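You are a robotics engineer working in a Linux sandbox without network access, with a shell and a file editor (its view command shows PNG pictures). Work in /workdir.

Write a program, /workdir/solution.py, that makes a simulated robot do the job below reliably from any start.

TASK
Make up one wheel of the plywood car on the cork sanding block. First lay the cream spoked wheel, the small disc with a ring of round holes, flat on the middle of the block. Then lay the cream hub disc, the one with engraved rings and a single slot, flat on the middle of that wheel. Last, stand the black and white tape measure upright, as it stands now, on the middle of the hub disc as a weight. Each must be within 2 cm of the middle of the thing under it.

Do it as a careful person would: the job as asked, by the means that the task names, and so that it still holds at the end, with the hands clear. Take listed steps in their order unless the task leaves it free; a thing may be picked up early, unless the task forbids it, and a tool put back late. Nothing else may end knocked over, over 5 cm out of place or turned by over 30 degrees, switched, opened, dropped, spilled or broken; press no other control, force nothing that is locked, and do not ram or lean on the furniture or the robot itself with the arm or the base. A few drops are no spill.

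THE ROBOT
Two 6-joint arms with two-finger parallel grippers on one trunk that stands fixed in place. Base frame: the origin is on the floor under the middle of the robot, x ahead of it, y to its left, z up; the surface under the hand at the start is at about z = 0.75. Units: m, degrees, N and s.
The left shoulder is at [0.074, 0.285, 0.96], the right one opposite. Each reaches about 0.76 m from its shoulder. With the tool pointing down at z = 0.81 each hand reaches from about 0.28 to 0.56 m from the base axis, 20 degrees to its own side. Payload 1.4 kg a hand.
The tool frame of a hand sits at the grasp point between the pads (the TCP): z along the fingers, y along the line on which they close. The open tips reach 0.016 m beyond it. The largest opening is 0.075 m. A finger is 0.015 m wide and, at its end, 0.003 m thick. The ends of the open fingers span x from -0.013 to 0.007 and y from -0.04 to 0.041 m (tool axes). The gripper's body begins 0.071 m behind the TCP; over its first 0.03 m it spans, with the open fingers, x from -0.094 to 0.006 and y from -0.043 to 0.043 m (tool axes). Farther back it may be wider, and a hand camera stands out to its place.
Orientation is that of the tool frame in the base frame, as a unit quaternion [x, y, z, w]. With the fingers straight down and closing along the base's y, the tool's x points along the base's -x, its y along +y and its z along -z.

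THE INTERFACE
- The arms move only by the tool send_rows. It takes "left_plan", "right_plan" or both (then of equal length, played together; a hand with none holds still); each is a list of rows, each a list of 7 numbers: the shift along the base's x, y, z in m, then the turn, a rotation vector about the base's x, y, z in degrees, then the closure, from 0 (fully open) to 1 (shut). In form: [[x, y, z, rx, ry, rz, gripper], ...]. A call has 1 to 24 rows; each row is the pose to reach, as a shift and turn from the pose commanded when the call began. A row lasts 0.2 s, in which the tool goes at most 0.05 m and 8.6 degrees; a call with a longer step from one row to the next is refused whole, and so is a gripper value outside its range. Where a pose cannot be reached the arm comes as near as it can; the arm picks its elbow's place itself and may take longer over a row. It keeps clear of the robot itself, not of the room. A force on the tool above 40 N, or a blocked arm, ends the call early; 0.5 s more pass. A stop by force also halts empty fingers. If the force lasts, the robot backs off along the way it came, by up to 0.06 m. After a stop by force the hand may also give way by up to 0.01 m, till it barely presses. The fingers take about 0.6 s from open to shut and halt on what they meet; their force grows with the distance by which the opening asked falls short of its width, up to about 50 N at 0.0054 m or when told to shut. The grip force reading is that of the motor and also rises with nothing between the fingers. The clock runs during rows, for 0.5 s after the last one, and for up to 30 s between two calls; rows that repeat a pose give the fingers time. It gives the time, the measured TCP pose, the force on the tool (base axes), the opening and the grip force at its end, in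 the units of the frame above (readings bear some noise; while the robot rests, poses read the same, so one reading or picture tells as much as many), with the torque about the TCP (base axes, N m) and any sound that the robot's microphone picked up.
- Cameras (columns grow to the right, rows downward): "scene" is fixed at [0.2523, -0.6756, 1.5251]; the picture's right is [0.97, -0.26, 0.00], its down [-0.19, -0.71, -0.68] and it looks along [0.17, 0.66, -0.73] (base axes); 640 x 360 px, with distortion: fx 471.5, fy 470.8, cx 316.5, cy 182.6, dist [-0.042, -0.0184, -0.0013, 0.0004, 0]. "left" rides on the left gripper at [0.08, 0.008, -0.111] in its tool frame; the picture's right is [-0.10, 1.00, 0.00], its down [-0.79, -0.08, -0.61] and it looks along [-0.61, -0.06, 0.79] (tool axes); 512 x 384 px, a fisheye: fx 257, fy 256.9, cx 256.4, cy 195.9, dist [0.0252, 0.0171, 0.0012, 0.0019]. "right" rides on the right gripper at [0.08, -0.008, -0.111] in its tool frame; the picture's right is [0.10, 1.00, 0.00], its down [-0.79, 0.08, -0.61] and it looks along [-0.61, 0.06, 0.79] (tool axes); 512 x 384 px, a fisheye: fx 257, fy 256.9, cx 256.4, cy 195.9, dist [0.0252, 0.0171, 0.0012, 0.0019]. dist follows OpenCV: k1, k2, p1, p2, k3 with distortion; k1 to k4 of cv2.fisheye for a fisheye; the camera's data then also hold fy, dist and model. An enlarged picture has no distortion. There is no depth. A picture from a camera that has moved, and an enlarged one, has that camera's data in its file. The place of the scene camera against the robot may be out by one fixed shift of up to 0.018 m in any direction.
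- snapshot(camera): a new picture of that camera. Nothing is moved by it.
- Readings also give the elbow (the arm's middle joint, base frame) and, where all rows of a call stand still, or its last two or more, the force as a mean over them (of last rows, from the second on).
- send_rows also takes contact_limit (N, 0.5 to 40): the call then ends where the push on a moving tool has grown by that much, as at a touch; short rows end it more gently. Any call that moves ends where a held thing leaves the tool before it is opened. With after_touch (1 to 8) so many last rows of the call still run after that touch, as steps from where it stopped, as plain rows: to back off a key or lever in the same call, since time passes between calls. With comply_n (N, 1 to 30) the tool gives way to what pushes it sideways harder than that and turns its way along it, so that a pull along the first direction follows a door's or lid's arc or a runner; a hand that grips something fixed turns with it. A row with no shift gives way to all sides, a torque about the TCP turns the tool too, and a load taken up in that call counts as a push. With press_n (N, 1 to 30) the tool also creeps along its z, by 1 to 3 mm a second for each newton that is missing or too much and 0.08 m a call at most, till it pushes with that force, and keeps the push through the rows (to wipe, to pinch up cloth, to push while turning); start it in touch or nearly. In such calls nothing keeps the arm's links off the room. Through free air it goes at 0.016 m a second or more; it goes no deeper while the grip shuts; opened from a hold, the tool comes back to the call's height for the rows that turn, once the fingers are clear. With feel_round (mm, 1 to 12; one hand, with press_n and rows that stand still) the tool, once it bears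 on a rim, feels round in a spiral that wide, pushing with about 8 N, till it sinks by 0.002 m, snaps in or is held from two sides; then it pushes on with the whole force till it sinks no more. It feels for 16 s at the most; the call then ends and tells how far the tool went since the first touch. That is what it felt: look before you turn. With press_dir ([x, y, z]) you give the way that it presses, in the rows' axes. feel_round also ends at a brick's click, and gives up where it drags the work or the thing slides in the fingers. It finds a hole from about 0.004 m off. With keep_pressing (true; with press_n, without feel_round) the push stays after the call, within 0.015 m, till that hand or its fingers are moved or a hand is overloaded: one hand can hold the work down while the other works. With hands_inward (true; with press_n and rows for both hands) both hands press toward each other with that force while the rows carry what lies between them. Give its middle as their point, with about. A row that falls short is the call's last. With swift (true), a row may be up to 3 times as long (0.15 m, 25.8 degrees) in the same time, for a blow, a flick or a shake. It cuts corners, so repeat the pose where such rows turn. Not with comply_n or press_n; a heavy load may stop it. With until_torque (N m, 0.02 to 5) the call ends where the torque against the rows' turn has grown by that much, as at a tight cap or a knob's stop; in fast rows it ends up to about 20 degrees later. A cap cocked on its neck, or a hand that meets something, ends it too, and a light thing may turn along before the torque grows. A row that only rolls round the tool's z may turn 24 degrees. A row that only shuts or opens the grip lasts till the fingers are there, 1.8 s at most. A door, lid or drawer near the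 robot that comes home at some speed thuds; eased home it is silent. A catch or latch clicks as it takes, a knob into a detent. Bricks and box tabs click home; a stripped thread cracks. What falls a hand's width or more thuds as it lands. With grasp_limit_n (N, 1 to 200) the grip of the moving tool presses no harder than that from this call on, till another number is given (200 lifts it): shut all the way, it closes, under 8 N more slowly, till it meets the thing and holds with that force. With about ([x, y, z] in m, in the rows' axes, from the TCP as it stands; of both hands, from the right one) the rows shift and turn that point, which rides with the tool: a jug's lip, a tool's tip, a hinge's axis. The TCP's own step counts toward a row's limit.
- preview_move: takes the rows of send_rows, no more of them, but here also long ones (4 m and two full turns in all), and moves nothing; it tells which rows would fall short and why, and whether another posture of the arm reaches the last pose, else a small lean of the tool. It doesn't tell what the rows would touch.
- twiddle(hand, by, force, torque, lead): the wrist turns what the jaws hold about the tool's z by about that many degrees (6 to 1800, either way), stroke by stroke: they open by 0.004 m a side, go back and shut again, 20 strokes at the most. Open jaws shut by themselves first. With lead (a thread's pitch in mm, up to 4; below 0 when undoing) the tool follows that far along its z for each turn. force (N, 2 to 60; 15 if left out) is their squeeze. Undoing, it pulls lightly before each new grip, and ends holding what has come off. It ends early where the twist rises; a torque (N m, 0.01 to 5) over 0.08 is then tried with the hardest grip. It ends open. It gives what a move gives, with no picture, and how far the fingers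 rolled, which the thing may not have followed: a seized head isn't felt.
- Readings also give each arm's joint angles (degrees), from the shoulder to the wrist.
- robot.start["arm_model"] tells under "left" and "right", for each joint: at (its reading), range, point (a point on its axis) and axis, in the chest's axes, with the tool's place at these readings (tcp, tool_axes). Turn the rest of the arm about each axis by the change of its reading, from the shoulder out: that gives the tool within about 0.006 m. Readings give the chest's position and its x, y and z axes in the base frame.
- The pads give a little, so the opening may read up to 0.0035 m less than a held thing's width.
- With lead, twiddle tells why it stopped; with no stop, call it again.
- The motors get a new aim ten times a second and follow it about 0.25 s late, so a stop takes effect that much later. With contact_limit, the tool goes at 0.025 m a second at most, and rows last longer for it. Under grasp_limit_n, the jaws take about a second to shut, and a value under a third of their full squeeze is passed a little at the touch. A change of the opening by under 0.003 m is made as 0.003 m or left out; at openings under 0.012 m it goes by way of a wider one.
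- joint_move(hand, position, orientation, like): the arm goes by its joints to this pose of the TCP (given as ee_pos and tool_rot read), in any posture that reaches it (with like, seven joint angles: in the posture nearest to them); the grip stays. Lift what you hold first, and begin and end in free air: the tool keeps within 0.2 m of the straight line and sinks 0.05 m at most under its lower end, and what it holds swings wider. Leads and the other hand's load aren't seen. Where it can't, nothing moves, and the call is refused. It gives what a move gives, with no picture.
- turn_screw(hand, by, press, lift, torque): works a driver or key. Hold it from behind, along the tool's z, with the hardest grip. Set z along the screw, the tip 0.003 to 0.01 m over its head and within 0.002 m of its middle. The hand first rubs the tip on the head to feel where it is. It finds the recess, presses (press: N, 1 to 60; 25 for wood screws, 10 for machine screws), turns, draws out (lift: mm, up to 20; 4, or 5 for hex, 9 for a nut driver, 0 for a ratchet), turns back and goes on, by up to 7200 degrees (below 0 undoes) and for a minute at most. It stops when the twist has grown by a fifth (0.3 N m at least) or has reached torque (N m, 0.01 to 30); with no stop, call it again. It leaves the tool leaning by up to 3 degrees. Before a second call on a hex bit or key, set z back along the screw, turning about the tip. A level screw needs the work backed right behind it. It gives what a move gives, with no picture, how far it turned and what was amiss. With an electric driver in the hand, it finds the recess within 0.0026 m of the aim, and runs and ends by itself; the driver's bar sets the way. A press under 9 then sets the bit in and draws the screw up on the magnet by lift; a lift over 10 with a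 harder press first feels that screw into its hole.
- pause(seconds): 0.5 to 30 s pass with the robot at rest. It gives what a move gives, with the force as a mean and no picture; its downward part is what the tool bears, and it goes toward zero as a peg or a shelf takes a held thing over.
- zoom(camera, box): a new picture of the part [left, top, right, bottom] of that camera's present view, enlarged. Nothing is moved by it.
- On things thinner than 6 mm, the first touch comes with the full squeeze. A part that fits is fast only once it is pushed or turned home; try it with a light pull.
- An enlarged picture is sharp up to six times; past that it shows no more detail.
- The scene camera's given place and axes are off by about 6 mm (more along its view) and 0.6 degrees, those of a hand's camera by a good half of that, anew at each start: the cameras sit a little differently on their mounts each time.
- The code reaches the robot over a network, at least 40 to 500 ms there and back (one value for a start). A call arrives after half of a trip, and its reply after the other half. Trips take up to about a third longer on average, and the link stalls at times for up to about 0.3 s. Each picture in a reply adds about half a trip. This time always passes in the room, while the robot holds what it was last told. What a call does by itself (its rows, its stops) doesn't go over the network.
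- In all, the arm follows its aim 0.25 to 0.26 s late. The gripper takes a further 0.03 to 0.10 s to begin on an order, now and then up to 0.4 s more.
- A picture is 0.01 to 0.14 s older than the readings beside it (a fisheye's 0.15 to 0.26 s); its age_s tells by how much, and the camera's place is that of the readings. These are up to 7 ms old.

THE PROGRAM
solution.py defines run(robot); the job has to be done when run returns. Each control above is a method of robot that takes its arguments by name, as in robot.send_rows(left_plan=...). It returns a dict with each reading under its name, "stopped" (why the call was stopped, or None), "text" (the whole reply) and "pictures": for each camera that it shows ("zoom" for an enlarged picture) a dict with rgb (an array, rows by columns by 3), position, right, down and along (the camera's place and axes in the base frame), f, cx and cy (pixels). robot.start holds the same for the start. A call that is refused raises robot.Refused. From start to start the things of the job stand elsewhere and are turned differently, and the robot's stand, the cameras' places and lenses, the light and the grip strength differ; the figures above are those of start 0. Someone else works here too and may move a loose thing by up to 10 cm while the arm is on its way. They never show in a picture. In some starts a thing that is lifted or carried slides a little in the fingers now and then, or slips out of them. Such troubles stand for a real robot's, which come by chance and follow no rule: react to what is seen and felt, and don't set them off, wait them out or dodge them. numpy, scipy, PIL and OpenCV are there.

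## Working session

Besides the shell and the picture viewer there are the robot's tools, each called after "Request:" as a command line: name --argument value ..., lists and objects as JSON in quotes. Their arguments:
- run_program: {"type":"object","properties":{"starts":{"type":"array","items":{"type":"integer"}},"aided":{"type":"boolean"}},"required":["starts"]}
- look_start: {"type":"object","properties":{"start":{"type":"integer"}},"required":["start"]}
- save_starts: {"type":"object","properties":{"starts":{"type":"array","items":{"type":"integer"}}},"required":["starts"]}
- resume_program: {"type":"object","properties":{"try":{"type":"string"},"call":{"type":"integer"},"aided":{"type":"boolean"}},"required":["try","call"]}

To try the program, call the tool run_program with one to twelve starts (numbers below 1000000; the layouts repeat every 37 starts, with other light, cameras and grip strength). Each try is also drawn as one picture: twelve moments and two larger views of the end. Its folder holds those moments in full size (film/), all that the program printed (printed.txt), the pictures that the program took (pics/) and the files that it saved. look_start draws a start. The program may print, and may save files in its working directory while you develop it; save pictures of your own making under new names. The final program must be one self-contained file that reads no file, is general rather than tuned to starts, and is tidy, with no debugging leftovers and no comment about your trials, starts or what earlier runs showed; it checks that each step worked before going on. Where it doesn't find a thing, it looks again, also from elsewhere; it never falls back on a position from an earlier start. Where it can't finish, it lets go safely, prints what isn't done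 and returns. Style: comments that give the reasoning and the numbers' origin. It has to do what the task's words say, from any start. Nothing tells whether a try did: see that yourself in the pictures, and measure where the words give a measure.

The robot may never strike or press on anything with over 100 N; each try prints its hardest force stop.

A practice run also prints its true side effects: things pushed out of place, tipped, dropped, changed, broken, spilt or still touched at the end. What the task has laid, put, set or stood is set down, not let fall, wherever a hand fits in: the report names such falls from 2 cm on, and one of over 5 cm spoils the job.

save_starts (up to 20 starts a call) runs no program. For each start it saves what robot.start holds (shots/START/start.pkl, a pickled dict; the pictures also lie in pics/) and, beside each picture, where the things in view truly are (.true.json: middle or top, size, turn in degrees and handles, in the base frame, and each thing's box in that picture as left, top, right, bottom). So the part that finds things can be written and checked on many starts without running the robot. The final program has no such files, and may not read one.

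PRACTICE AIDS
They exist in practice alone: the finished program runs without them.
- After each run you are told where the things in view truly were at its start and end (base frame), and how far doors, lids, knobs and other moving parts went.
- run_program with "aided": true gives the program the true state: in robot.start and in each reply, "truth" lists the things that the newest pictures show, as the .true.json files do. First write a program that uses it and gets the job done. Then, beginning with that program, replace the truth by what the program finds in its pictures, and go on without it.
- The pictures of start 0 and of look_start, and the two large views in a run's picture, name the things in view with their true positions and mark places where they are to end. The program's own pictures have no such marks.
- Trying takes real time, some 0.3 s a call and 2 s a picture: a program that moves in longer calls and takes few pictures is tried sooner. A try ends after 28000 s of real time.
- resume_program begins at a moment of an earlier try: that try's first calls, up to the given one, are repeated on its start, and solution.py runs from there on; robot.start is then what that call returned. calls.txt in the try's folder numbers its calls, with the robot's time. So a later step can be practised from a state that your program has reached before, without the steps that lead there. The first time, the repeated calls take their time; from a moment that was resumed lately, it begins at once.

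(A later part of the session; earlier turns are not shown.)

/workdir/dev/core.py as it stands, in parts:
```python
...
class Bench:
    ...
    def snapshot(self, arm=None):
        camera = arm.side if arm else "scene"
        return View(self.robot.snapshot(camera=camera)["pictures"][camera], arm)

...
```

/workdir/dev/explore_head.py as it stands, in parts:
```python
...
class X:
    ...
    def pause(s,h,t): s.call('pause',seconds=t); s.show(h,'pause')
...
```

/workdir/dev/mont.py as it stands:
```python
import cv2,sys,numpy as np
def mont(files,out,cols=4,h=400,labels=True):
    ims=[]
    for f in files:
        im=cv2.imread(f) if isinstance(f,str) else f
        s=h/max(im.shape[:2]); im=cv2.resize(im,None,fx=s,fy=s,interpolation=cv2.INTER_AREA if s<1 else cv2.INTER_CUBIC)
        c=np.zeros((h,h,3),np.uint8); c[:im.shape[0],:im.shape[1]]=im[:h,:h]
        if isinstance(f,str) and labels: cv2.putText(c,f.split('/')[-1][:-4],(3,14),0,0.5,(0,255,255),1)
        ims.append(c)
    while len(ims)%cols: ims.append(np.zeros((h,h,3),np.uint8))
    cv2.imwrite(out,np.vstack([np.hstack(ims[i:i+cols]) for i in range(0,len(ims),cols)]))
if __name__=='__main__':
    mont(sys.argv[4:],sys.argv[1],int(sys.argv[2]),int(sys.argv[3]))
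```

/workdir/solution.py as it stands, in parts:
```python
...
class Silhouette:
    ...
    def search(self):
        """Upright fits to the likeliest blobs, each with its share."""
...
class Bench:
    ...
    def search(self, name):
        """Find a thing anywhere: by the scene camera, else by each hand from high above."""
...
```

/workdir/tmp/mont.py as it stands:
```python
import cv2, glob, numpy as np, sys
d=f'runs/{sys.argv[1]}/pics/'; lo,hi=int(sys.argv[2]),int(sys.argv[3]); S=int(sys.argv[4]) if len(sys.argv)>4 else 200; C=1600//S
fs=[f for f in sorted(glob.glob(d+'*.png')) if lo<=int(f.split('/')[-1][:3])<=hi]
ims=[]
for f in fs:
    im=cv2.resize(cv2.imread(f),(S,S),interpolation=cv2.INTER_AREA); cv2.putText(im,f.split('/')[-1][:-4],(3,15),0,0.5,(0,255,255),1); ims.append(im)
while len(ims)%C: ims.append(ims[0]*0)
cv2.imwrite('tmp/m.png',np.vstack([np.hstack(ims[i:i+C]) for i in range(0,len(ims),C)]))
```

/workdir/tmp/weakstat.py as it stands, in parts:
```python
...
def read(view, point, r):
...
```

Request:
run_program --starts '[412,413,414,415,416,417,418,419,420,421,422,423]'

```text
start 412: the program ran to its end; ended at 207 s after 175 calls; force stops 0; side effects: none; picture: runs/034_start412/film.png
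truly, at the start (base frame, m): spoked wheel middle [0.529, -0.196, 0.751], turned 83.0 degrees; sanding block middle [0.377, -0.076, 0.765], turned -126.0 degrees; hub disc middle [0.491, -0.148, 0.751], turned 35.0 degrees; tape measure middle [0.396, 0.211, 0.783], turned 0.0 degrees; axle bar middle [0.58, -0.25, 0.751], turned -90.0 degrees; floor plate middle [0.597, -0.099, 0.754], turned -123.0 degrees; rear bumper middle [0.579, -0.35, 0.751], turned -90.0 degrees; seat side middle [0.592, -0.076, 0.751], turned -68.0 degrees; nose panel middle [0.631, -0.25, 0.751], turned -90.0 degrees; side panel middle [0.585, 0.09, 0.807], turned 18.0 degrees; wing mirror middle [0.605, -0.04, 0.751], turned -116.0 degrees; windscreen frame middle [0.585, 0.118, 0.789], turned 108.0 degrees; steering wheel middle [0.588, 0.104, 0.771], turned 108.0 degrees; side panel middle [0.58, 0.106, 0.757], turned 18.0 degrees; wing mirror middle [0.566, 0.189, 0.751], turned 40.0 degrees; dashboard middle [0.566, 0.041, 0.751], turned -109.0 degrees
truly, at the end (base frame, m): spoked wheel middle [0.377, -0.075, 0.781], turned 82.0 degrees; sanding block middle [0.377, -0.076, 0.765], turned -126.0 degrees; hub disc middle [0.376, -0.076, 0.784], turned 35.0 degrees; tape measure middle [0.375, -0.075, 0.819], turned 1.0 degrees; display base middle [0.505, -0.605, 0.756], turned -90.0 degrees; rear bumper middle [0.579, -0.35, 0.751], turned -90.0 degrees; spent plywood sheet middle [0.57, 0.325, 0.751], turned 7.0 degrees; front bumper middle [0.609, -0.41, 0.751], turned -90.0 degrees; axle bar middle [0.58, -0.25, 0.751], turned -90.0 degrees; wing mirror middle [0.566, 0.189, 0.751], turned 40.0 degrees; nose panel middle [0.631, -0.25, 0.751], turned -90.0 degrees
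The spoked wheel is in its place on the sanding block.
The hub disc is in its place on the spoked wheel.
The tape measure is in its place on the hub disc.

start 413: the program ran to its end; ended at 274 s after 219 calls; force stops 0; side effects: none; picture: runs/034_start413/film.png
truly, at the start (base frame, m): spoked wheel middle [0.575, -0.23, 0.751], turned -36.0 degrees; sanding block middle [0.416, -0.069, 0.765], turned -124.0 degrees; hub disc middle [0.447, 0.036, 0.751], turned -132.0 degrees; tape measure middle [0.382, 0.16, 0.783], turned 0.0 degrees; side panel middle [0.585, 0.04, 0.807], turned 18.0 degrees; windscreen frame middle [0.585, 0.069, 0.789], turned 108.0 degrees; wing mirror middle [0.566, 0.139, 0.751], turned 40.0 degrees; steering wheel middle [0.588, 0.055, 0.771], turned 108.0 degrees; side panel middle [0.58, 0.056, 0.757], turned 18.0 degrees; dashboard middle [0.566, -0.009, 0.751], turned -109.0 degrees; bulkhead middle [0.608, 0.048, 0.78], turned 108.0 degrees; console rib middle [0.59, -0.01, 0.751], turned -99.0 degrees; spent plywood sheet middle [0.57, 0.275, 0.751], turned 7.0 degrees; belly plate middle [0.622, 0.123, 0.751], turned -78.0 degrees; bonnet middle [0.628, 0.118, 0.76], turned -89.0 degrees; boot lid middle [0.629, 0.129, 0.757], turned -74.0 degrees
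truly, at the end (base frame, m): spoked wheel middle [0.416, -0.07, 0.781], turned -52.0 degrees; sanding block middle [0.416, -0.069, 0.765], turned -124.0 degrees; hub disc middle [0.418, -0.071, 0.784], turned -133.0 degrees; tape measure middle [0.416, -0.07, 0.819], turned 0.0 degrees; rear bumper middle [0.579, -0.4, 0.751], turned -90.0 degrees; display base middle [0.505, -0.655, 0.756], turned -90.0 degrees; spent plywood sheet middle [0.57, 0.275, 0.751], turned 7.0 degrees; axle bar middle [0.58, -0.3, 0.751], turned -90.0 degrees; front bumper middle [0.61, -0.46, 0.751], turned -90.0 degrees; nose panel middle [0.631, -0.3, 0.751], turned -90.0 degrees
Trouble: the right arm stopped in row 10 (right hand): the held thing left the tool; the commanded pose is now the measured one
The spoked wheel is in its place on the sanding block.
The hub disc is in its place on the spoked wheel.
The tape measure is in its place on the hub disc.

start 414: the program ran to its end; ended at 213 s after 172 calls; force stops 0; side effects: none; picture: runs/034_start414/film.png
truly, at the start (base frame, m): spoked wheel middle [0.491, -0.239, 0.751], turned 75.0 degrees; sanding block middle [0.369, -0.165, 0.765], turned -33.0 degrees; hub disc middle [0.486, -0.069, 0.751], turned -117.0 degrees; tape measure middle [0.45, 0.069, 0.783], turned 0.0 degrees; side panel middle [0.585, 0.04, 0.807], turned 18.0 degrees; windscreen frame middle [0.585, 0.068, 0.789], turned 108.0 degrees; side panel middle [0.58, 0.056, 0.757], turned 18.0 degrees; steering wheel middle [0.588, 0.054, 0.771], turned 108.0 degrees; dashboard middle [0.566, -0.009, 0.751], turned -109.0 degrees; steering column middle [0.598, 0.056, 0.771], turned 18.0 degrees; bulkhead middle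 [0.608, 0.048, 0.78], turned 108.0 degrees; console rib middle [0.59, -0.01, 0.751], turned -99.0 degrees; belly plate middle [0.622, 0.123, 0.751], turned -78.0 degrees; bonnet middle [0.628, 0.118, 0.76], turned -89.0 degrees; boot lid middle [0.629, 0.129, 0.757], turned -74.0 degrees; roof panel middle [0.632, 0.121, 0.754], turned -58.0 degrees
truly, at the end (base frame, m): spoked wheel middle [0.369, -0.167, 0.781], turned 75.0 degrees; sanding block middle [0.369, -0.165, 0.765], turned -33.0 degrees; hub disc middle [0.369, -0.168, 0.784], turned -107.0 degrees; tape measure middle [0.363, -0.17, 0.819], turned -7.0 degrees; instruction sheet middle [0.525, 0.465, 0.75], its own corners [[0.415, 0.531, 0.75], [0.426, 0.384, 0.751], [0.635, 0.398, 0.75], [0.625, 0.546, 0.75]], 100% lying open; rear bumper middle [0.579, -0.4, 0.751], turned -90.0 degrees; display base middle [0.505, -0.655, 0.756], turned -90.0 degrees; axle bar middle [0.58, -0.3, 0.751], turned -90.0 degrees; spent plywood sheet middle [0.57, 0.275, 0.751], turned 7.0 degrees; front bumper middle [0.609, -0.46, 0.751], turned -90.0 degrees
The spoked wheel is in its place on the sanding block.
The hub disc is in its place on the spoked wheel.
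The tape measure is in its place on the hub disc.

start 415: the program ran to its end; ended at 275 s after 211 calls; force stops 0; side effects: none; picture: runs/034_start415/film.png
truly, at the start (base frame, m): spoked wheel middle [0.474, -0.002, 0.751], turned 37.0 degrees; sanding block middle [0.362, 0.044, 0.765], turned -117.0 degrees; hub disc middle [0.496, -0.1, 0.751], turned 47.0 degrees; tape measure middle [0.372, 0.196, 0.783], turned 0.0 degrees; side panel middle [0.585, 0.14, 0.807], turned 18.0 degrees; axle bar middle [0.58, -0.2, 0.751], turned -90.0 degrees; floor plate middle [0.597, -0.049, 0.754], turned -123.0 degrees; seat side middle [0.592, -0.026, 0.751], turned -68.0 degrees; windscreen frame middle [0.585, 0.168, 0.789], turned 108.0 degrees; dashboard middle [0.566, 0.091, 0.751], turned -109.0 degrees; steering wheel middle [0.588, 0.154, 0.771], turned 108.0 degrees; side panel middle [0.58, 0.156, 0.757], turned 18.0 degrees; wing mirror middle [0.605, 0.01, 0.751], turned -116.0 degrees; steering column middle [0.598, 0.156, 0.771], turned 18.0 degrees; console rib middle [0.59, 0.09, 0.751], turned -99.0 degrees; bulkhead middle [0.608, 0.148, 0.78], turned 108.0 degrees
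truly, at the end (base frame, m): spoked wheel middle [0.363, 0.045, 0.781], turned 92.0 degrees; sanding block middle [0.362, 0.044, 0.765], turned -117.0 degrees; hub disc middle [0.363, 0.045, 0.784], turned 47.0 degrees; tape measure middle [0.363, 0.045, 0.819], turned 0.0 degrees; display base middle [0.505, -0.555, 0.756], turned -90.0 degrees; spent plywood sheet middle [0.57, 0.375, 0.751], turned 7.0 degrees; rear bumper middle [0.579, -0.3, 0.751], turned -90.0 degrees; front bumper middle [0.609, -0.36, 0.751], turned -90.0 degrees; wing mirror middle [0.566, 0.239, 0.751], turned 40.0 degrees; axle bar middle [0.58, -0.2, 0.751], turned -90.0 degrees; windscreen frame middle [0.585, 0.168, 0.789], turned 108.0 degrees; side panel middle [0.585, 0.14, 0.807], turned 18.0 degrees; side panel middle [0.58, 0.156, 0.757], turned 18.0 degrees; steering wheel middle [0.588, 0.154, 0.771], turned 108.0 degrees; belly plate middle [0.622, 0.223, 0.751], turned -78.0 degrees; boot lid middle [0.629, 0.229, 0.757], turned -74.0 degrees
The spoked wheel is in its place on the sanding block.
The hub disc is in its place on the spoked wheel.
The tape measure is in its place on the hub disc.

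start 416: the program ran to its end; ended at 302 s after 195 calls; force stops 0; side effects: none; picture: runs/034_start416/film.png
truly, at the start (base frame, m): spoked wheel middle [0.525, -0.227, 0.751], turned -23.0 degrees; sanding block middle [0.364, -0.107, 0.765], turned -21.0 degrees; hub disc middle [0.468, 0.001, 0.751], turned 13.0 degrees; tape measure middle [0.446, 0.18, 0.783], turned 0.0 degrees; display base middle [0.505, -0.605, 0.756], turned -90.0 degrees; front bumper middle [0.609, -0.41, 0.751], turned -90.0 degrees; side panel middle [0.585, 0.09, 0.807], turned 18.0 degrees; rear bumper middle [0.579, -0.35, 0.751], turned -90.0 degrees; windscreen frame middle [0.585, 0.118, 0.789], turned 108.0 degrees; dashboard middle [0.566, 0.041, 0.751], turned -109.0 degrees; side panel middle [0.58, 0.106, 0.757], turned 18.0 degrees; steering wheel middle [0.588, 0.104, 0.771], turned 108.0 degrees; tin of beeswax middle [0.68, -0.57, 0.762], turned -90.0 degrees; bulkhead middle [0.608, 0.098, 0.78], turned 108.0 degrees; console rib middle [0.59, 0.04, 0.751], turned -99.0 degrees; axle bar middle [0.58, -0.25, 0.751], turned -90.0 degrees
truly, at the end (base frame, m): spoked wheel middle [0.362, -0.106, 0.781], turned -22.0 degrees; sanding block middle [0.364, -0.105, 0.765], turned -21.0 degrees; hub disc middle [0.358, -0.104, 0.784], turned 25.0 degrees; tape measure middle [0.357, -0.101, 0.819], turned 0.0 degrees; instruction sheet middle [0.525, 0.515, 0.75], its own corners [[0.415, 0.581, 0.75], [0.426, 0.434, 0.751], [0.635, 0.448, 0.75], [0.625, 0.596, 0.75]], 100% lying open; display base middle [0.505, -0.605, 0.756], turned -90.0 degrees; rear bumper middle [0.579, -0.35, 0.751], turned -90.0 degrees; spent plywood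 sheet middle [0.57, 0.325, 0.751], turned 7.0 degrees; front bumper middle [0.609, -0.41, 0.751], turned -90.0 degrees; axle bar middle [0.58, -0.25, 0.751], turned -90.0 degrees; wing mirror middle [0.566, 0.189, 0.751], turned 40.0 degrees; nose panel middle [0.631, -0.25, 0.751], turned -90.0 degrees
The spoked wheel is in its place on the sanding block.
The hub disc is in its place on the spoked wheel.
The tape measure is in its place on the hub disc.

start 417: the program ran to its end; ended at 274 s after 236 calls; force stops 0; side effects: none; picture: runs/034_start417/film.png
truly, at the start (base frame, m): spoked wheel middle [0.417, -0.259, 0.751], turned 99.0 degrees; sanding block middle [0.395, -0.029, 0.765], turned -135.0 degrees; hub disc middle [0.512, -0.034, 0.751], turned 85.0 degrees; tape measure middle [0.376, 0.135, 0.783], turned 0.0 degrees; side panel middle [0.585, 0.04, 0.807], turned 18.0 degrees; windscreen frame middle [0.585, 0.068, 0.789], turned 108.0 degrees; side panel middle [0.58, 0.056, 0.757], turned 18.0 degrees; steering wheel middle [0.588, 0.054, 0.771], turned 108.0 degrees; dashboard middle [0.566, -0.009, 0.751], turned -109.0 degrees; steering column middle [0.598, 0.056, 0.771], turned 18.0 degrees; seat side middle [0.592, -0.126, 0.751], turned -68.0 degrees; floor plate middle [0.597, -0.149, 0.754], turned -123.0 degrees; bulkhead middle [0.608, 0.048, 0.78], turned 108.0 degrees; console rib middle [0.59, -0.01, 0.751], turned -99.0 degrees; axle bar middle [0.58, -0.3, 0.751], turned -90.0 degrees; wing mirror middle [0.605, -0.09, 0.751], turned -116.0 degrees
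truly, at the end (base frame, m): spoked wheel middle [0.395, -0.03, 0.781], turned 90.0 degrees; sanding block middle [0.395, -0.029, 0.765], turned -135.0 degrees; hub disc middle [0.393, -0.032, 0.784], turned 65.0 degrees; tape measure middle [0.393, -0.036, 0.819], turned 0.0 degrees; rear bumper middle [0.579, -0.4, 0.751], turned -90.0 degrees; axle bar middle [0.58, -0.3, 0.751], turned -90.0 degrees; display base middle [0.505, -0.655, 0.756], turned -90.0 degrees; spent plywood sheet middle [0.57, 0.275, 0.751], turned 7.0 degrees; front bumper middle [0.609, -0.46, 0.751], turned -90.0 degrees; nose panel middle [0.631, -0.3, 0.751], turned -90.0 degrees
The spoked wheel is in its place on the sanding block.
The hub disc is in its place on the spoked wheel.
The tape measure is in its place on the hub disc.

start 418: the program ran to its end; ended at 247 s after 177 calls; force stops 0; side effects: none; picture: runs/034_start418/film.png
truly, at the start (base frame, m): spoked wheel middle [0.459, -0.1, 0.751], turned -155.0 degrees; sanding block middle [0.377, -0.097, 0.765], turned 72.0 degrees; hub disc middle [0.465, -0.052, 0.751], turned 32.0 degrees; tape measure middle [0.413, 0.237, 0.783], turned 0.0 degrees; display base middle [0.505, -0.605, 0.756], turned -90.0 degrees; side panel middle [0.585, 0.09, 0.807], turned 18.0 degrees; wing mirror middle [0.566, 0.189, 0.751], turned 40.0 degrees; windscreen frame middle [0.585, 0.119, 0.789], turned 108.0 degrees; side panel middle [0.58, 0.106, 0.757], turned 18.0 degrees; steering wheel middle [0.588, 0.105, 0.771], turned 108.0 degrees; bulkhead middle [0.608, 0.098, 0.78], turned 108.0 degrees; dashboard middle [0.566, 0.041, 0.751], turned -109.0 degrees; console rib middle [0.59,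 0.04, 0.751], turned -99.0 degrees; spent plywood sheet middle [0.57, 0.325, 0.751], turned 7.0 degrees; belly plate middle [0.622, 0.173, 0.751], turned -78.0 degrees; bonnet middle [0.628, 0.168, 0.76], turned -89.0 degrees
truly, at the end (base frame, m): spoked wheel middle [0.375, -0.095, 0.781], turned -140.0 degrees; sanding block middle [0.377, -0.097, 0.765], turned 72.0 degrees; hub disc middle [0.376, -0.096, 0.784], turned 32.0 degrees; tape measure middle [0.377, -0.093, 0.819], turned 1.0 degrees; display base middle [0.505, -0.605, 0.756], turned -90.0 degrees; spent plywood sheet middle [0.57, 0.325, 0.751], turned 7.0 degrees; rear bumper middle [0.579, -0.35, 0.751], turned -90.0 degrees; front bumper middle [0.61, -0.41, 0.751], turned -90.0 degrees; axle bar middle [0.58, -0.25, 0.751], turned -90.0 degrees; wing mirror middle [0.566, 0.189, 0.751], turned 40.0 degrees; nose panel middle [0.631, -0.25, 0.751], turned -90.0 degrees
The spoked wheel is in its place on the sanding block.
The hub disc is in its place on the spoked wheel.
The tape measure is in its place on the hub disc.

start 419: the program ran to its end; ended at 239 s after 176 calls; force stops 0; side effects: none; picture: runs/034_start419/film.png
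truly, at the start (base frame, m): spoked wheel middle [0.399, -0.341, 0.751], turned -41.0 degrees; sanding block middle [0.367, -0.144, 0.765], turned 138.0 degrees; hub disc middle [0.515, -0.159, 0.751], turned -65.0 degrees; tape measure middle [0.4, -0.001, 0.783], turned 0.0 degrees; side panel middle [0.585, 0.04, 0.807], turned 18.0 degrees; dashboard middle [0.566, -0.009, 0.751], turned -109.0 degrees; windscreen frame middle [0.585, 0.069, 0.789], turned 108.0 degrees; side panel middle [0.58, 0.056, 0.757], turned 18.0 degrees; steering wheel middle [0.588, 0.055, 0.771], turned 108.0 degrees; console rib middle [0.59, -0.01, 0.751], turned -99.0 degrees; bulkhead middle [0.608, 0.048, 0.78], turned 108.0 degrees; seat side middle [0.592, -0.126, 0.751], turned -68.0 degrees; wing mirror middle [0.605, -0.09, 0.751], turned -116.0 degrees; belly plate middle [0.622, 0.123, 0.751], turned -78.0 degrees; axle bar middle [0.624, -0.052, 0.751], turned -102.0 degrees; bonnet middle [0.628, 0.118, 0.76], turned -89.0 degrees
truly, at the end (base frame, m): spoked wheel middle [0.367, -0.145, 0.781], turned -41.0 degrees; sanding block middle [0.367, -0.144, 0.765], turned 138.0 degrees; hub disc middle [0.368, -0.145, 0.784], turned -65.0 degrees; tape measure middle [0.369, -0.145, 0.819], turned 0.0 degrees; rear bumper middle [0.579, -0.4, 0.751], turned -90.0 degrees; display base middle [0.505, -0.655, 0.756], turned -90.0 degrees; axle bar middle [0.58, -0.3, 0.751], turned -90.0 degrees; front bumper middle [0.61, -0.46, 0.751], turned -90.0 degrees; spent plywood sheet middle [0.57, 0.275, 0.751], turned 7.0 degrees; nose panel middle [0.631, -0.3, 0.751], turned -90.0 degrees
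The spoked wheel is in its place on the sanding block.
The hub disc is in its place on the spoked wheel.
The tape measure is in its place on the hub disc.

start 420: the program ran to its end; ended at 220 s after 187 calls; force stops 0; side effects: none; picture: runs/034_start420/film.png
truly, at the start (base frame, m): spoked wheel middle [0.392, -0.198, 0.751], turned 99.0 degrees; sanding block middle [0.36, -0.046, 0.765], turned -111.0 degrees; hub disc middle [0.5, -0.025, 0.751], turned 74.0 degrees; tape measure middle [0.361, 0.131, 0.783], turned 0.0 degrees; side panel middle [0.585, 0.09, 0.807], turned 18.0 degrees; windscreen frame middle [0.585, 0.118, 0.789], turned 108.0 degrees; side panel middle [0.58, 0.106, 0.757], turned 18.0 degrees; steering wheel middle [0.588, 0.104, 0.771], turned 108.0 degrees; dashboard middle [0.566, 0.041, 0.751], turned -109.0 degrees; bulkhead middle [0.608, 0.098, 0.78], turned 108.0 degrees; axle bar middle [0.58, -0.25, 0.751], turned -90.0 degrees; console rib middle [0.59, 0.04, 0.751], turned -99.0 degrees; rear bumper middle [0.579, -0.35, 0.751], turned -90.0 degrees; floor plate middle [0.597, -0.099, 0.754], turned -123.0 degrees; belly plate middle [0.622, 0.173, 0.751], turned -78.0 degrees; bonnet middle [0.628, 0.168, 0.76], turned -89.0 degrees
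truly, at the end (base frame, m): spoked wheel middle [0.358, -0.044, 0.781], turned 94.0 degrees; sanding block middle [0.36, -0.046, 0.765], turned -111.0 degrees; hub disc middle [0.359, -0.043, 0.784], turned 75.0 degrees; tape measure middle [0.355, -0.045, 0.819], turned -1.0 degrees; display base middle [0.505, -0.605, 0.756], turned -90.0 degrees; rear bumper middle [0.579, -0.35, 0.751], turned -90.0 degrees; spent plywood sheet middle [0.57, 0.325, 0.751], turned 7.0 degrees; front bumper middle [0.609, -0.41, 0.751], turned -90.0 degrees; axle bar middle [0.58, -0.25, 0.751], turned -90.0 degrees; wing mirror middle [0.566, 0.189, 0.751], turned 40.0 degrees
The spoked wheel is in its place on the sanding block.
The hub disc is in its place on the spoked wheel.
The tape measure is in its place on the hub disc.

start 421: the program ran to its end; ended at 445 s after 339 calls; force stops 0; side effects: tape measure tipped; picture: runs/034_start421/film.png
truly, at the start (base frame, m): spoked wheel middle [0.499, -0.056, 0.751], turned -7.0 degrees; sanding block middle [0.38, -0.095, 0.765], turned 155.0 degrees; hub disc middle [0.473, 0.012, 0.751], turned -150.0 degrees; tape measure middle [0.487, 0.282, 0.783], turned 0.0 degrees; side panel middle [0.585, 0.14, 0.807], turned 18.0 degrees; windscreen frame middle [0.585, 0.169, 0.789], turned 108.0 degrees; wing mirror middle [0.566, 0.239, 0.751], turned 40.0 degrees; side panel middle [0.58, 0.156, 0.757], turned 18.0 degrees; steering wheel middle [0.588, 0.155, 0.771], turned 108.0 degrees; bulkhead middle [0.608, 0.148, 0.78], turned 108.0 degrees; dashboard middle [0.566, 0.091, 0.751], turned -109.0 degrees; console rib middle [0.59, 0.09, 0.751], turned -99.0 degrees; belly plate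 middle [0.622, 0.223, 0.751], turned -78.0 degrees; bonnet middle [0.628, 0.218, 0.76], turned -89.0 degrees; spent plywood sheet middle [0.57, 0.375, 0.751], turned 7.0 degrees; boot lid middle [0.629, 0.229, 0.757], turned -74.0 degrees
truly, at the end (base frame, m): spoked wheel middle [0.381, -0.093, 0.781], turned 17.0 degrees; sanding block middle [0.38, -0.095, 0.765], turned 155.0 degrees; hub disc middle [0.378, -0.093, 0.784], turned -141.0 degrees; tape measure middle [0.48, 0.225, 0.766], turned -2.0 degrees; display base middle [0.505, -0.555, 0.756], turned -90.0 degrees; instruction sheet middle [0.525, 0.565, 0.75], its own corners [[0.415, 0.631, 0.75], [0.425, 0.484, 0.751], [0.635, 0.499, 0.75], [0.625, 0.646, 0.75]], 100% lying open; spent plywood sheet middle [0.57, 0.375, 0.751], turned 7.0 degrees; wing mirror middle [0.566, 0.239, 0.751], turned 40.0 degrees; front bumper middle [0.61, -0.36, 0.751], turned -90.0 degrees; axle bar middle [0.58, -0.2, 0.751], turned -90.0 degrees; windscreen frame middle [0.585, 0.169, 0.789], turned 108.0 degrees; side panel middle [0.585, 0.14, 0.807], turned 18.0 degrees; belly plate middle [0.622, 0.223, 0.751], turned -78.0 degrees; side panel middle [0.58, 0.156, 0.757], turned 18.0 degrees; boot lid middle [0.629, 0.229, 0.757], turned -74.0 degrees; steering wheel middle [0.588, 0.155, 0.771], turned 108.0 degrees
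Trouble: the left arm stopped in row 8 (left hand): the held thing left the tool; the commanded pose is now the measured one
Trouble: the tape measure is no longer where it was
Trouble: the tape measure is no longer under the hand
Trouble: the tape measure is no longer where it was
Trouble: the tape measure is no longer under the hand
Trouble: the tape measure is no longer where it was
Trouble: the tape measure is no longer under the hand
Trouble: the tape measure is no longer where it was
Trouble: the tape measure is no longer under the hand
Trouble: the tape measure is no longer where it was
The spoked wheel is in its place on the sanding block.
The hub disc is in its place on the spoked wheel.
The tape measure is NOT in its place on the hub disc.

start 422: the program ran to its end; ended at 345 s after 237 calls; force stops 0; side effects: none; picture: runs/034_start422/film.png
truly, at the start (base frame, m): spoked wheel middle [0.375, -0.069, 0.751], turned 121.0 degrees; sanding block middle [0.374, 0.064, 0.765], turned -147.0 degrees; hub disc middle [0.506, -0.013, 0.751], turned -3.0 degrees; tape measure middle [0.468, 0.23, 0.783], turned 0.0 degrees; side panel middle [0.585, 0.14, 0.807], turned 18.0 degrees; windscreen frame middle [0.585, 0.168, 0.789], turned 108.0 degrees; wing mirror middle [0.566, 0.239, 0.751], turned 40.0 degrees; seat side middle [0.592, -0.026, 0.751], turned -68.0 degrees; floor plate middle [0.597, -0.049, 0.754], turned -123.0 degrees; steering wheel middle [0.588, 0.154, 0.771], turned 108.0 degrees; side panel middle [0.58, 0.156, 0.757], turned 18.0 degrees; axle bar middle [0.58, -0.2, 0.751], turned -90.0 degrees; bulkhead middle [0.608, 0.148, 0.78], turned 108.0 degrees; dashboard middle [0.566, 0.091, 0.751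], turned -109.0 degrees; wing mirror middle [0.605, 0.01, 0.751], turned -116.0 degrees; console rib middle [0.59, 0.09, 0.751], turned -99.0 degrees
truly, at the end (base frame, m): spoked wheel middle [0.373, 0.064, 0.781], turned 121.0 degrees; sanding block middle [0.374, 0.064, 0.765], turned -147.0 degrees; hub disc middle [0.373, 0.064, 0.784], turned 72.0 degrees; tape measure middle [0.373, 0.065, 0.819], turned 0.0 degrees; display base middle [0.505, -0.555, 0.756], turned -90.0 degrees; instruction sheet middle [0.525, 0.565, 0.75], its own corners [[0.415, 0.631, 0.75], [0.426, 0.484, 0.751], [0.635, 0.498, 0.75], [0.625, 0.646, 0.75]], 100% lying open; spent plywood sheet middle [0.57, 0.375, 0.751], turned 7.0 degrees; wing mirror middle [0.566, 0.239, 0.751], turned 40.0 degrees; axle bar middle [0.58, -0.2, 0.751], turned -90.0 degrees; windscreen frame middle [0.585, 0.168, 0.789], turned 108.0 degrees; side panel middle [0.585, 0.14, 0.807], turned 18.0 degrees; side panel middle [0.58, 0.156, 0.757], turned 18.0 degrees
Trouble: the left arm stopped in row 8 (left hand): the held thing left the tool; the commanded pose is now the measured one
Trouble: the left arm stopped in row 8 (left hand): the held thing left the tool; the commanded pose is now the measured one
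The spoked wheel is in its place on the sanding block.
The hub disc is in its place on the spoked wheel.
The tape measure is in its place on the hub disc.

start 423: the program ran to its end; ended at 258 s after 197 calls; force stops 0; side effects: none; picture: runs/034_start423/film.png
truly, at the start (base frame, m): spoked wheel middle [0.472, -0.124, 0.751], turned 98.0 degrees; sanding block middle [0.367, 0.005, 0.765], turned -174.0 degrees; hub disc middle [0.443, 0.123, 0.751], turned -88.0 degrees; tape measure middle [0.374, 0.249, 0.783], turned 0.0 degrees; side panel middle [0.585, 0.14, 0.807], turned 18.0 degrees; wing mirror middle [0.566, 0.239, 0.751], turned 40.0 degrees; windscreen frame middle [0.585, 0.168, 0.789], turned 108.0 degrees; axle bar middle [0.58, -0.2, 0.751], turned -90.0 degrees; floor plate middle [0.597, -0.049, 0.754], turned -123.0 degrees; seat side middle [0.592, -0.026, 0.751], turned -68.0 degrees; side panel middle [0.58, 0.156, 0.757], turned 18.0 degrees; steering column middle [0.598, 0.156, 0.771], turned 18.0 degrees; bulkhead middle [0.608, 0.148, 0.78], turned 108.0 degrees; spent plywood sheet middle [0.57, 0.375, 0.751], turned 7.0 degrees; wing mirror middle [0.605, 0.01, 0.751], turned -116.0 degrees; dashboard middle [0.566, 0.091, 0.751], turned -109.0 degrees
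truly, at the end (base frame, m): spoked wheel middle [0.368, 0.004, 0.781], turned 99.0 degrees; sanding block middle [0.367, 0.005, 0.765], turned -174.0 degrees; hub disc middle [0.367, 0.003, 0.784], turned -84.0 degrees; tape measure middle [0.367, 0.003, 0.819], turned 1.0 degrees; display base middle [0.505, -0.555, 0.756], turned -90.0 degrees; instruction sheet middle [0.525, 0.565, 0.75], its own corners [[0.415, 0.631, 0.75], [0.426, 0.484, 0.751], [0.635, 0.498, 0.75], [0.625, 0.646, 0.75]], 100% lying open; spent plywood sheet middle [0.57, 0.375, 0.751], turned 7.0 degrees; rear bumper middle [0.579, -0.3, 0.751], turned -90.0 degrees; wing mirror middle [0.566, 0.239, 0.751], turned 40.0 degrees; axle bar middle [0.58, -0.2, 0.751], turned -90.0 degrees; windscreen frame middle [0.585, 0.168, 0.789], turned 108.0 degrees; side panel middle [0.585, 0.14, 0.807], turned 18.0 degrees; side panel middle [0.58, 0.156, 0.757], turned 18.0 degrees
Trouble: the left arm stopped in row 7 (left hand): the held thing left the tool; the commanded pose is now the measured one
The spoked wheel is in its place on the sanding block.
The hub disc is in its place on the spoked wheel.
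The tape measure is in its place on the hub disc.
```

View /workdir/runs/034_start421/film.png

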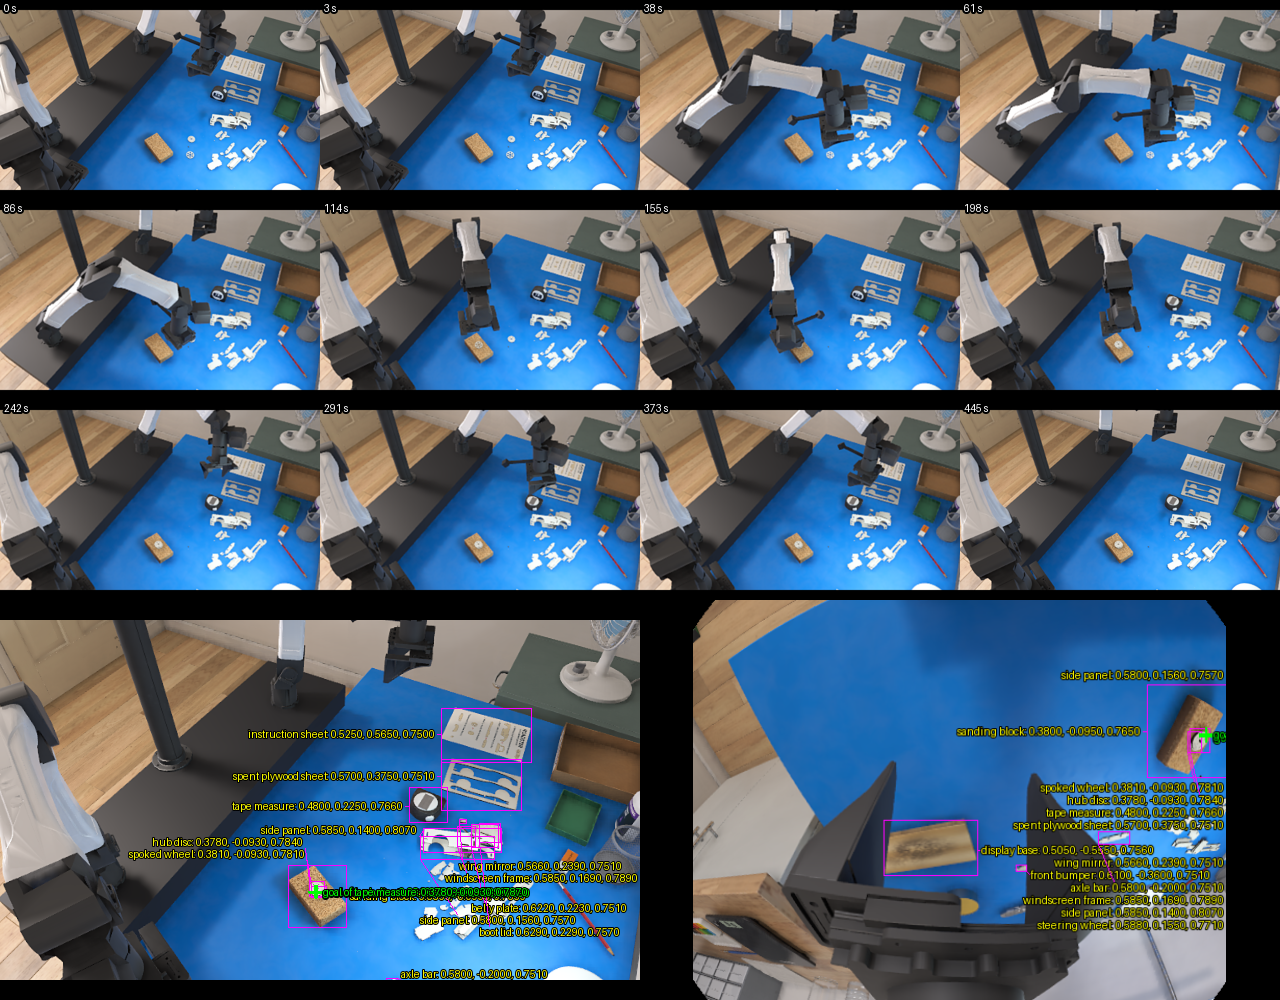

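```bash
cd /workdir; ls runs/034_start421; sed -n 140,180p runs/034_start421/calls.txt | tr '\n' ';'; ls runs/034_start421/pics | grep png | sed -n 55,90p | tr '\n' ' '; grep -l "tape" runs/*/out.txt | wc -l; grep -h -B3 "held thing left" runs/*/out.txt | grep -c "held tape"
```

```text
calls.txt
film
film.png
pics
printed.txt
solution.py
140 181.7 s send_rows;141 183.9 s send_rows;142 185.0 s pause;143 185.1 s snapshot;144 186.6 s send_rows;145 188.7 s send_rows;146 190.3 s send_rows;147 191.9 s send_rows;148 193.7 s send_rows;149 198.1 s send_rows;150 199.2 s pause;151 199.3 s snapshot;152 199.8 s zoom;153 199.9 s zoom;154 200.2 s zoom;155 200.4 s zoom;156 200.7 s zoom;157 204.5 s send_rows;158 205.5 s pause;159 205.6 s snapshot;160 208.7 s send_rows;161 209.8 s pause;162 209.9 s snapshot;163 214.8 s send_rows;164 215.6 s send_rows;165 216.7 s pause;166 216.8 s snapshot;167 217.4 s snapshot;168 224.0 s send_rows;169 225.1 s pause;170 225.2 s snapshot;171 225.6 s zoom;172 225.8 s zoom;173 226.1 s zoom;174 226.3 s zoom;175 226.6 s zoom;176 230.0 s send_rows;177 231.1 s pause;178 231.2 s snapshot;179 234.3 s send_rows;180 235.4 s pause;152_zoom.png 153_zoom.png 154_zoom.png 157_left.png 162_left.png 163_left.png 167_left.png 177_left.png 178_zoom.png 179_zoom.png 180_zoom.png 181_zoom.png 182_zoom.png 185_left.png 189_left.png 193_left.png 194_scene.png 197_left.png 198_zoom.png 199_zoom.png 200_zoom.png 201_zoom.png 202_zoom.png 206_left.png 209_left.png 214_left.png 218_left.png 219_left.png 224_left.png 225_zoom.png 226_zoom.png 227_zoom.png 228_zoom.png 229_zoom.png 232_left.png 235_left.png 147
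2
```

```bash
cd /workdir && python - <<'EOF'
import glob,re,os,collections
C=collections.Counter(); n=0
for f in sorted(glob.glob('runs/0*/out.txt')):
    r=int(f[5:8]); L=open(f).read().splitlines()
    sol=open(os.path.dirname(f)+'/solution.py').read() if os.path.exists(os.path.dirname(f)+'/solution.py') else ''
    if '_run2' in sol: continue
    n+=1; cur=None
    for i,l in enumerate(L):
        m=re.search(r'STEP (\w+)',l)
        if m: cur=m.group(1)
        if 'left the tool' in l or 'slipped out' in l or 'sliding out' in l:
            kind='out' if 'sliding' not in l else 'slide'
            C[cur,kind]+=1
            if cur=='tape': print(f[5:-8],l[:80],'|',[x for x in L[i+1:i+8] if 'tape measure [' in x][:1], L[-1][:50])
print(n,C)
EOF
python tmp/mont.py 034_start421 157 219 266
```

```text
014_start31 Trouble: the left arm stopped in row 5 (left hand): the held thing left the tool | ['[167] solid left tape measure [439.8 183.5 783.8] 8 0.71'] not done
016_start100 Trouble: the tape measure is sliding out of the fingers | ['[145] solid left tape measure [428.1  93.2 783.8] -3 0.79'] The tape measure is in its place on the hub disc.
022_start217 Trouble: the left arm stopped in row 7 (left hand): the held thing left the tool | ['[192] solid left tape measure [504.2 227.2 783.8] -1 0.67'] The tape measure is in its place on the hub disc.
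022_start223 Trouble: the right arm stopped in row 8 (right hand): the held thing left the to | ['[168] solid left tape measure [365.2  53.  783.8] -2 0.83'] The tape measure is in its place on the hub disc.
023_start229 Trouble: the tape measure is sliding out of the fingers | ['[231] solid left tape measure [435.   80.4 783.8] -5 0.76'] The tape measure is in its place on the hub disc.
023_start231 Trouble: the left arm stopped in row 7 (left hand): the held thing left the tool | ['[156] solid left tape measure [441.  167.4 783.8] -3 0.78'] The tape measure is in its place on the hub disc.
023_start232 Trouble: the right arm stopped in row 8 (right hand): the held thing left the to | ['[220] solid left tape measure [397.4  72.8 783.8] -9 0.76'] The tape measure is in its place on the hub disc.
023_start232 Trouble: the left arm stopped in row 6 (left hand): the held thing left the tool | ['[250] solid left tape measure [395.6  74.4 783.8] 169 0.8'] The tape measure is in its place on the hub disc.
033_start409 Trouble: the left arm stopped in row 8 (left hand): the held thing left the tool | ['[189] solid right tape measure [442.2 103.2 783.8] -179 0.62'] The tape measure is in its place on the hub disc.
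033_start409 Trouble: the right arm stopped in row 8 (right hand): the held thing left the to | ['[209] solid left tape measure [433.5  97.9 783.8] 176 0.88'] The tape measure is in its place on the hub disc.
105 Counter({('spoked', 'out'): 18, ('tape', 'out'): 8, ('hub', 'out'): 6, ('tape', 'slide'): 2})
```

View /workdir/tmp/m.png

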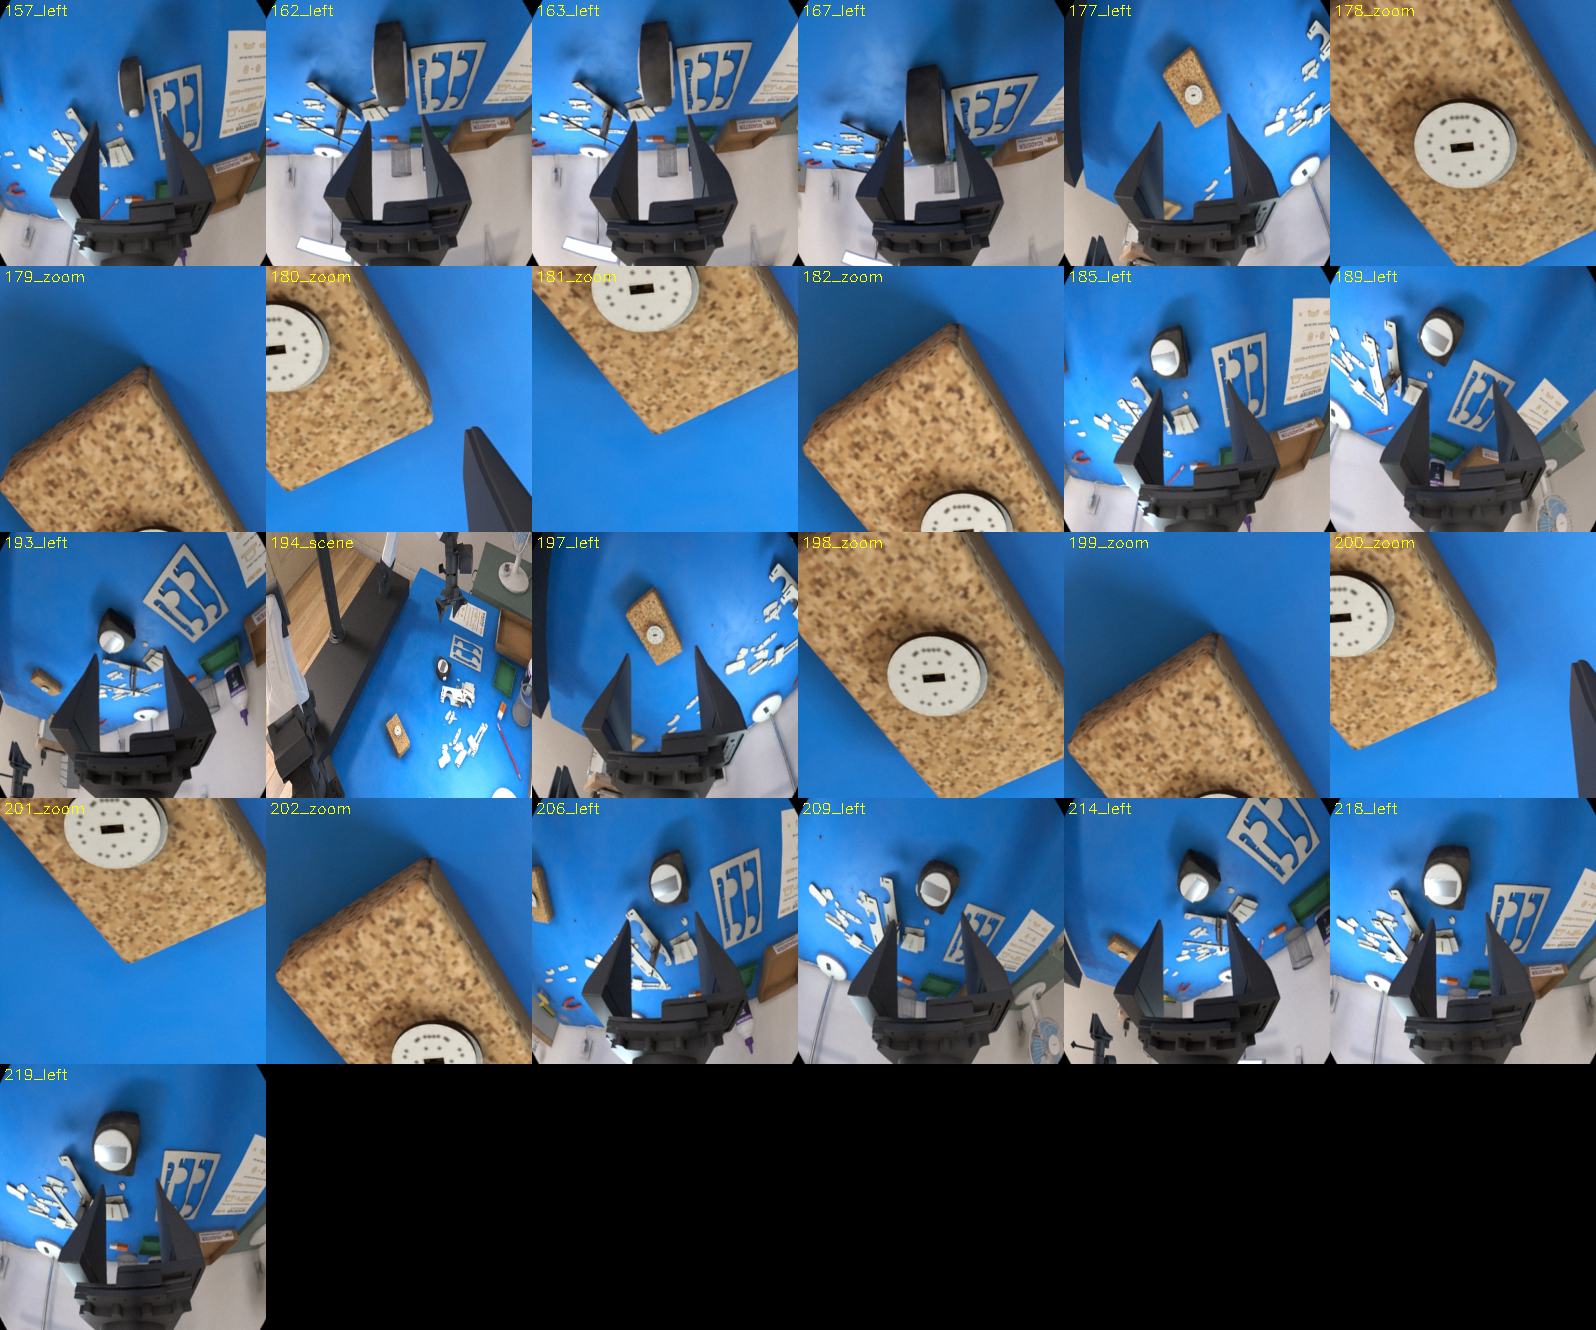

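```bash
cd /workdir && cat > solution.py <<'EOF'
def run(robot):
    s = robot.start
    print(s["stopped"], s["left_ee_pos"], s["left_tool_rot"], s["left_gripper_width"])
    for i in range(2):
        r = robot.snapshot(camera="left")
        print(r["time_s"], [{k: t[k] for k in ("centre", "yaw", "tilt")} for t in r["truth"] if "tape" in t["name"]])
        r = robot.pause(seconds=1); print(r["left_gripper_width"])
EOF
tail -5 runs/014_start31/out.txt | cut -c1-150; grep -n -A6 "left the tool" runs/014_start31/out.txt | cut -c1-150
```

```text
Trouble: no camera shows the spoked wheel
Trouble: no camera shows the spoked wheel
Trouble: no camera shows the spoked wheel
Trouble: no camera shows the spoked wheel
not done
65:Trouble: the left arm stopped in row 5 (left hand): the held thing left the tool; the commanded pose is now the measured one
66-[156] STEP tape measure arm costs [10. inf] [] t 193.1
67-[159] solid left sanding block [385.5 -26.7 765. ] 44 0.75
68-[160] disc on disc [390.4 -27.7 784. ] 0.11 [389.8 -27.  786. ]
69-[164]  review 2 [ 4.2 -0.3 19.5] tilt 0.0 cream 48
70-[167] solid left sanding block [385.8 -18.6 765. ] 46 0.62
71-[167] solid left tape measure [439.8 183.5 783.8] 8 0.71
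```

Request:
resume_program --try "034_start421" --call 145 --aided true

```text
start 421: the program crashed; ended at 189 s after 1 calls; force stops 0; side effects: tape measure tipped; picture: runs/035_start421/film.png
truly, at the start (base frame, m): spoked wheel middle [0.499, -0.056, 0.751], turned -7.0 degrees; sanding block middle [0.38, -0.095, 0.765], turned 155.0 degrees; hub disc middle [0.473, 0.012, 0.751], turned -150.0 degrees; tape measure middle [0.487, 0.282, 0.783], turned 0.0 degrees; side panel middle [0.585, 0.14, 0.807], turned 18.0 degrees; windscreen frame middle [0.585, 0.169, 0.789], turned 108.0 degrees; wing mirror middle [0.566, 0.239, 0.751], turned 40.0 degrees; side panel middle [0.58, 0.156, 0.757], turned 18.0 degrees; steering wheel middle [0.588, 0.155, 0.771], turned 108.0 degrees; bulkhead middle [0.608, 0.148, 0.78], turned 108.0 degrees; dashboard middle [0.566, 0.091, 0.751], turned -109.0 degrees; console rib middle [0.59, 0.09, 0.751], turned -99.0 degrees; belly plate middle [0.622, 0.223, 0.751], turned -78.0 degrees; bonnet middle [0.628, 0.218, 0.76], turned -89.0 degrees; spent plywood sheet middle [0.57, 0.375, 0.751], turned 7.0 degrees; boot lid middle [0.629, 0.229, 0.757], turned -74.0 degrees
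truly, at the end (base frame, m): spoked wheel middle [0.381, -0.093, 0.781], turned 17.0 degrees; sanding block middle [0.38, -0.095, 0.765], turned 155.0 degrees; hub disc middle [0.378, -0.093, 0.784], turned -141.0 degrees; tape measure middle [0.48, 0.225, 0.766], turned -2.0 degrees; wing mirror middle [0.566, 0.239, 0.751], turned 40.0 degrees; spent plywood sheet middle [0.57, 0.375, 0.751], turned 7.0 degrees; windscreen frame middle [0.585, 0.169, 0.789], turned 108.0 degrees; side panel middle [0.585, 0.14, 0.807], turned 18.0 degrees; belly plate middle [0.622, 0.223, 0.751], turned -78.0 degrees; boot lid middle [0.629, 0.229, 0.757], turned -74.0 degrees; side panel middle [0.58, 0.156, 0.757], turned 18.0 degrees; steering wheel middle [0.588, 0.155, 0.771], turned 108.0 degrees; bonnet middle [0.628, 0.218, 0.76], turned -89.0 degrees; roof panel middle [0.632, 0.221, 0.754], turned -58.0 degrees; steering column middle [0.598, 0.156, 0.771], turned 18.0 degrees; bulkhead middle [0.608, 0.148, 0.78], turned 108.0 degrees
stopped in row 8 (left hand): the held thing left the tool; the commanded pose is now the measured one [0.4889, 0.2802, 0.8552] [0.017, 0.947, -0.046, 0.318] 0.0
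Traceback (most recent call last):
  File "solution.py", line 6, in run
    print(r["time_s"], [{k: t[k] for k in ("centre", "yaw", "tilt")} for t in r["truth"] if "tape" in t["name"]])
          ~^^^^^^^^^^
KeyError: 'time_s'
```

```bash
cd /workdir && cp final_v2.py solution.py
```

```text
(no output)
```

```bash
cd /workdir && cmp solution.py final_v2.py
```

```text
(no output)
```

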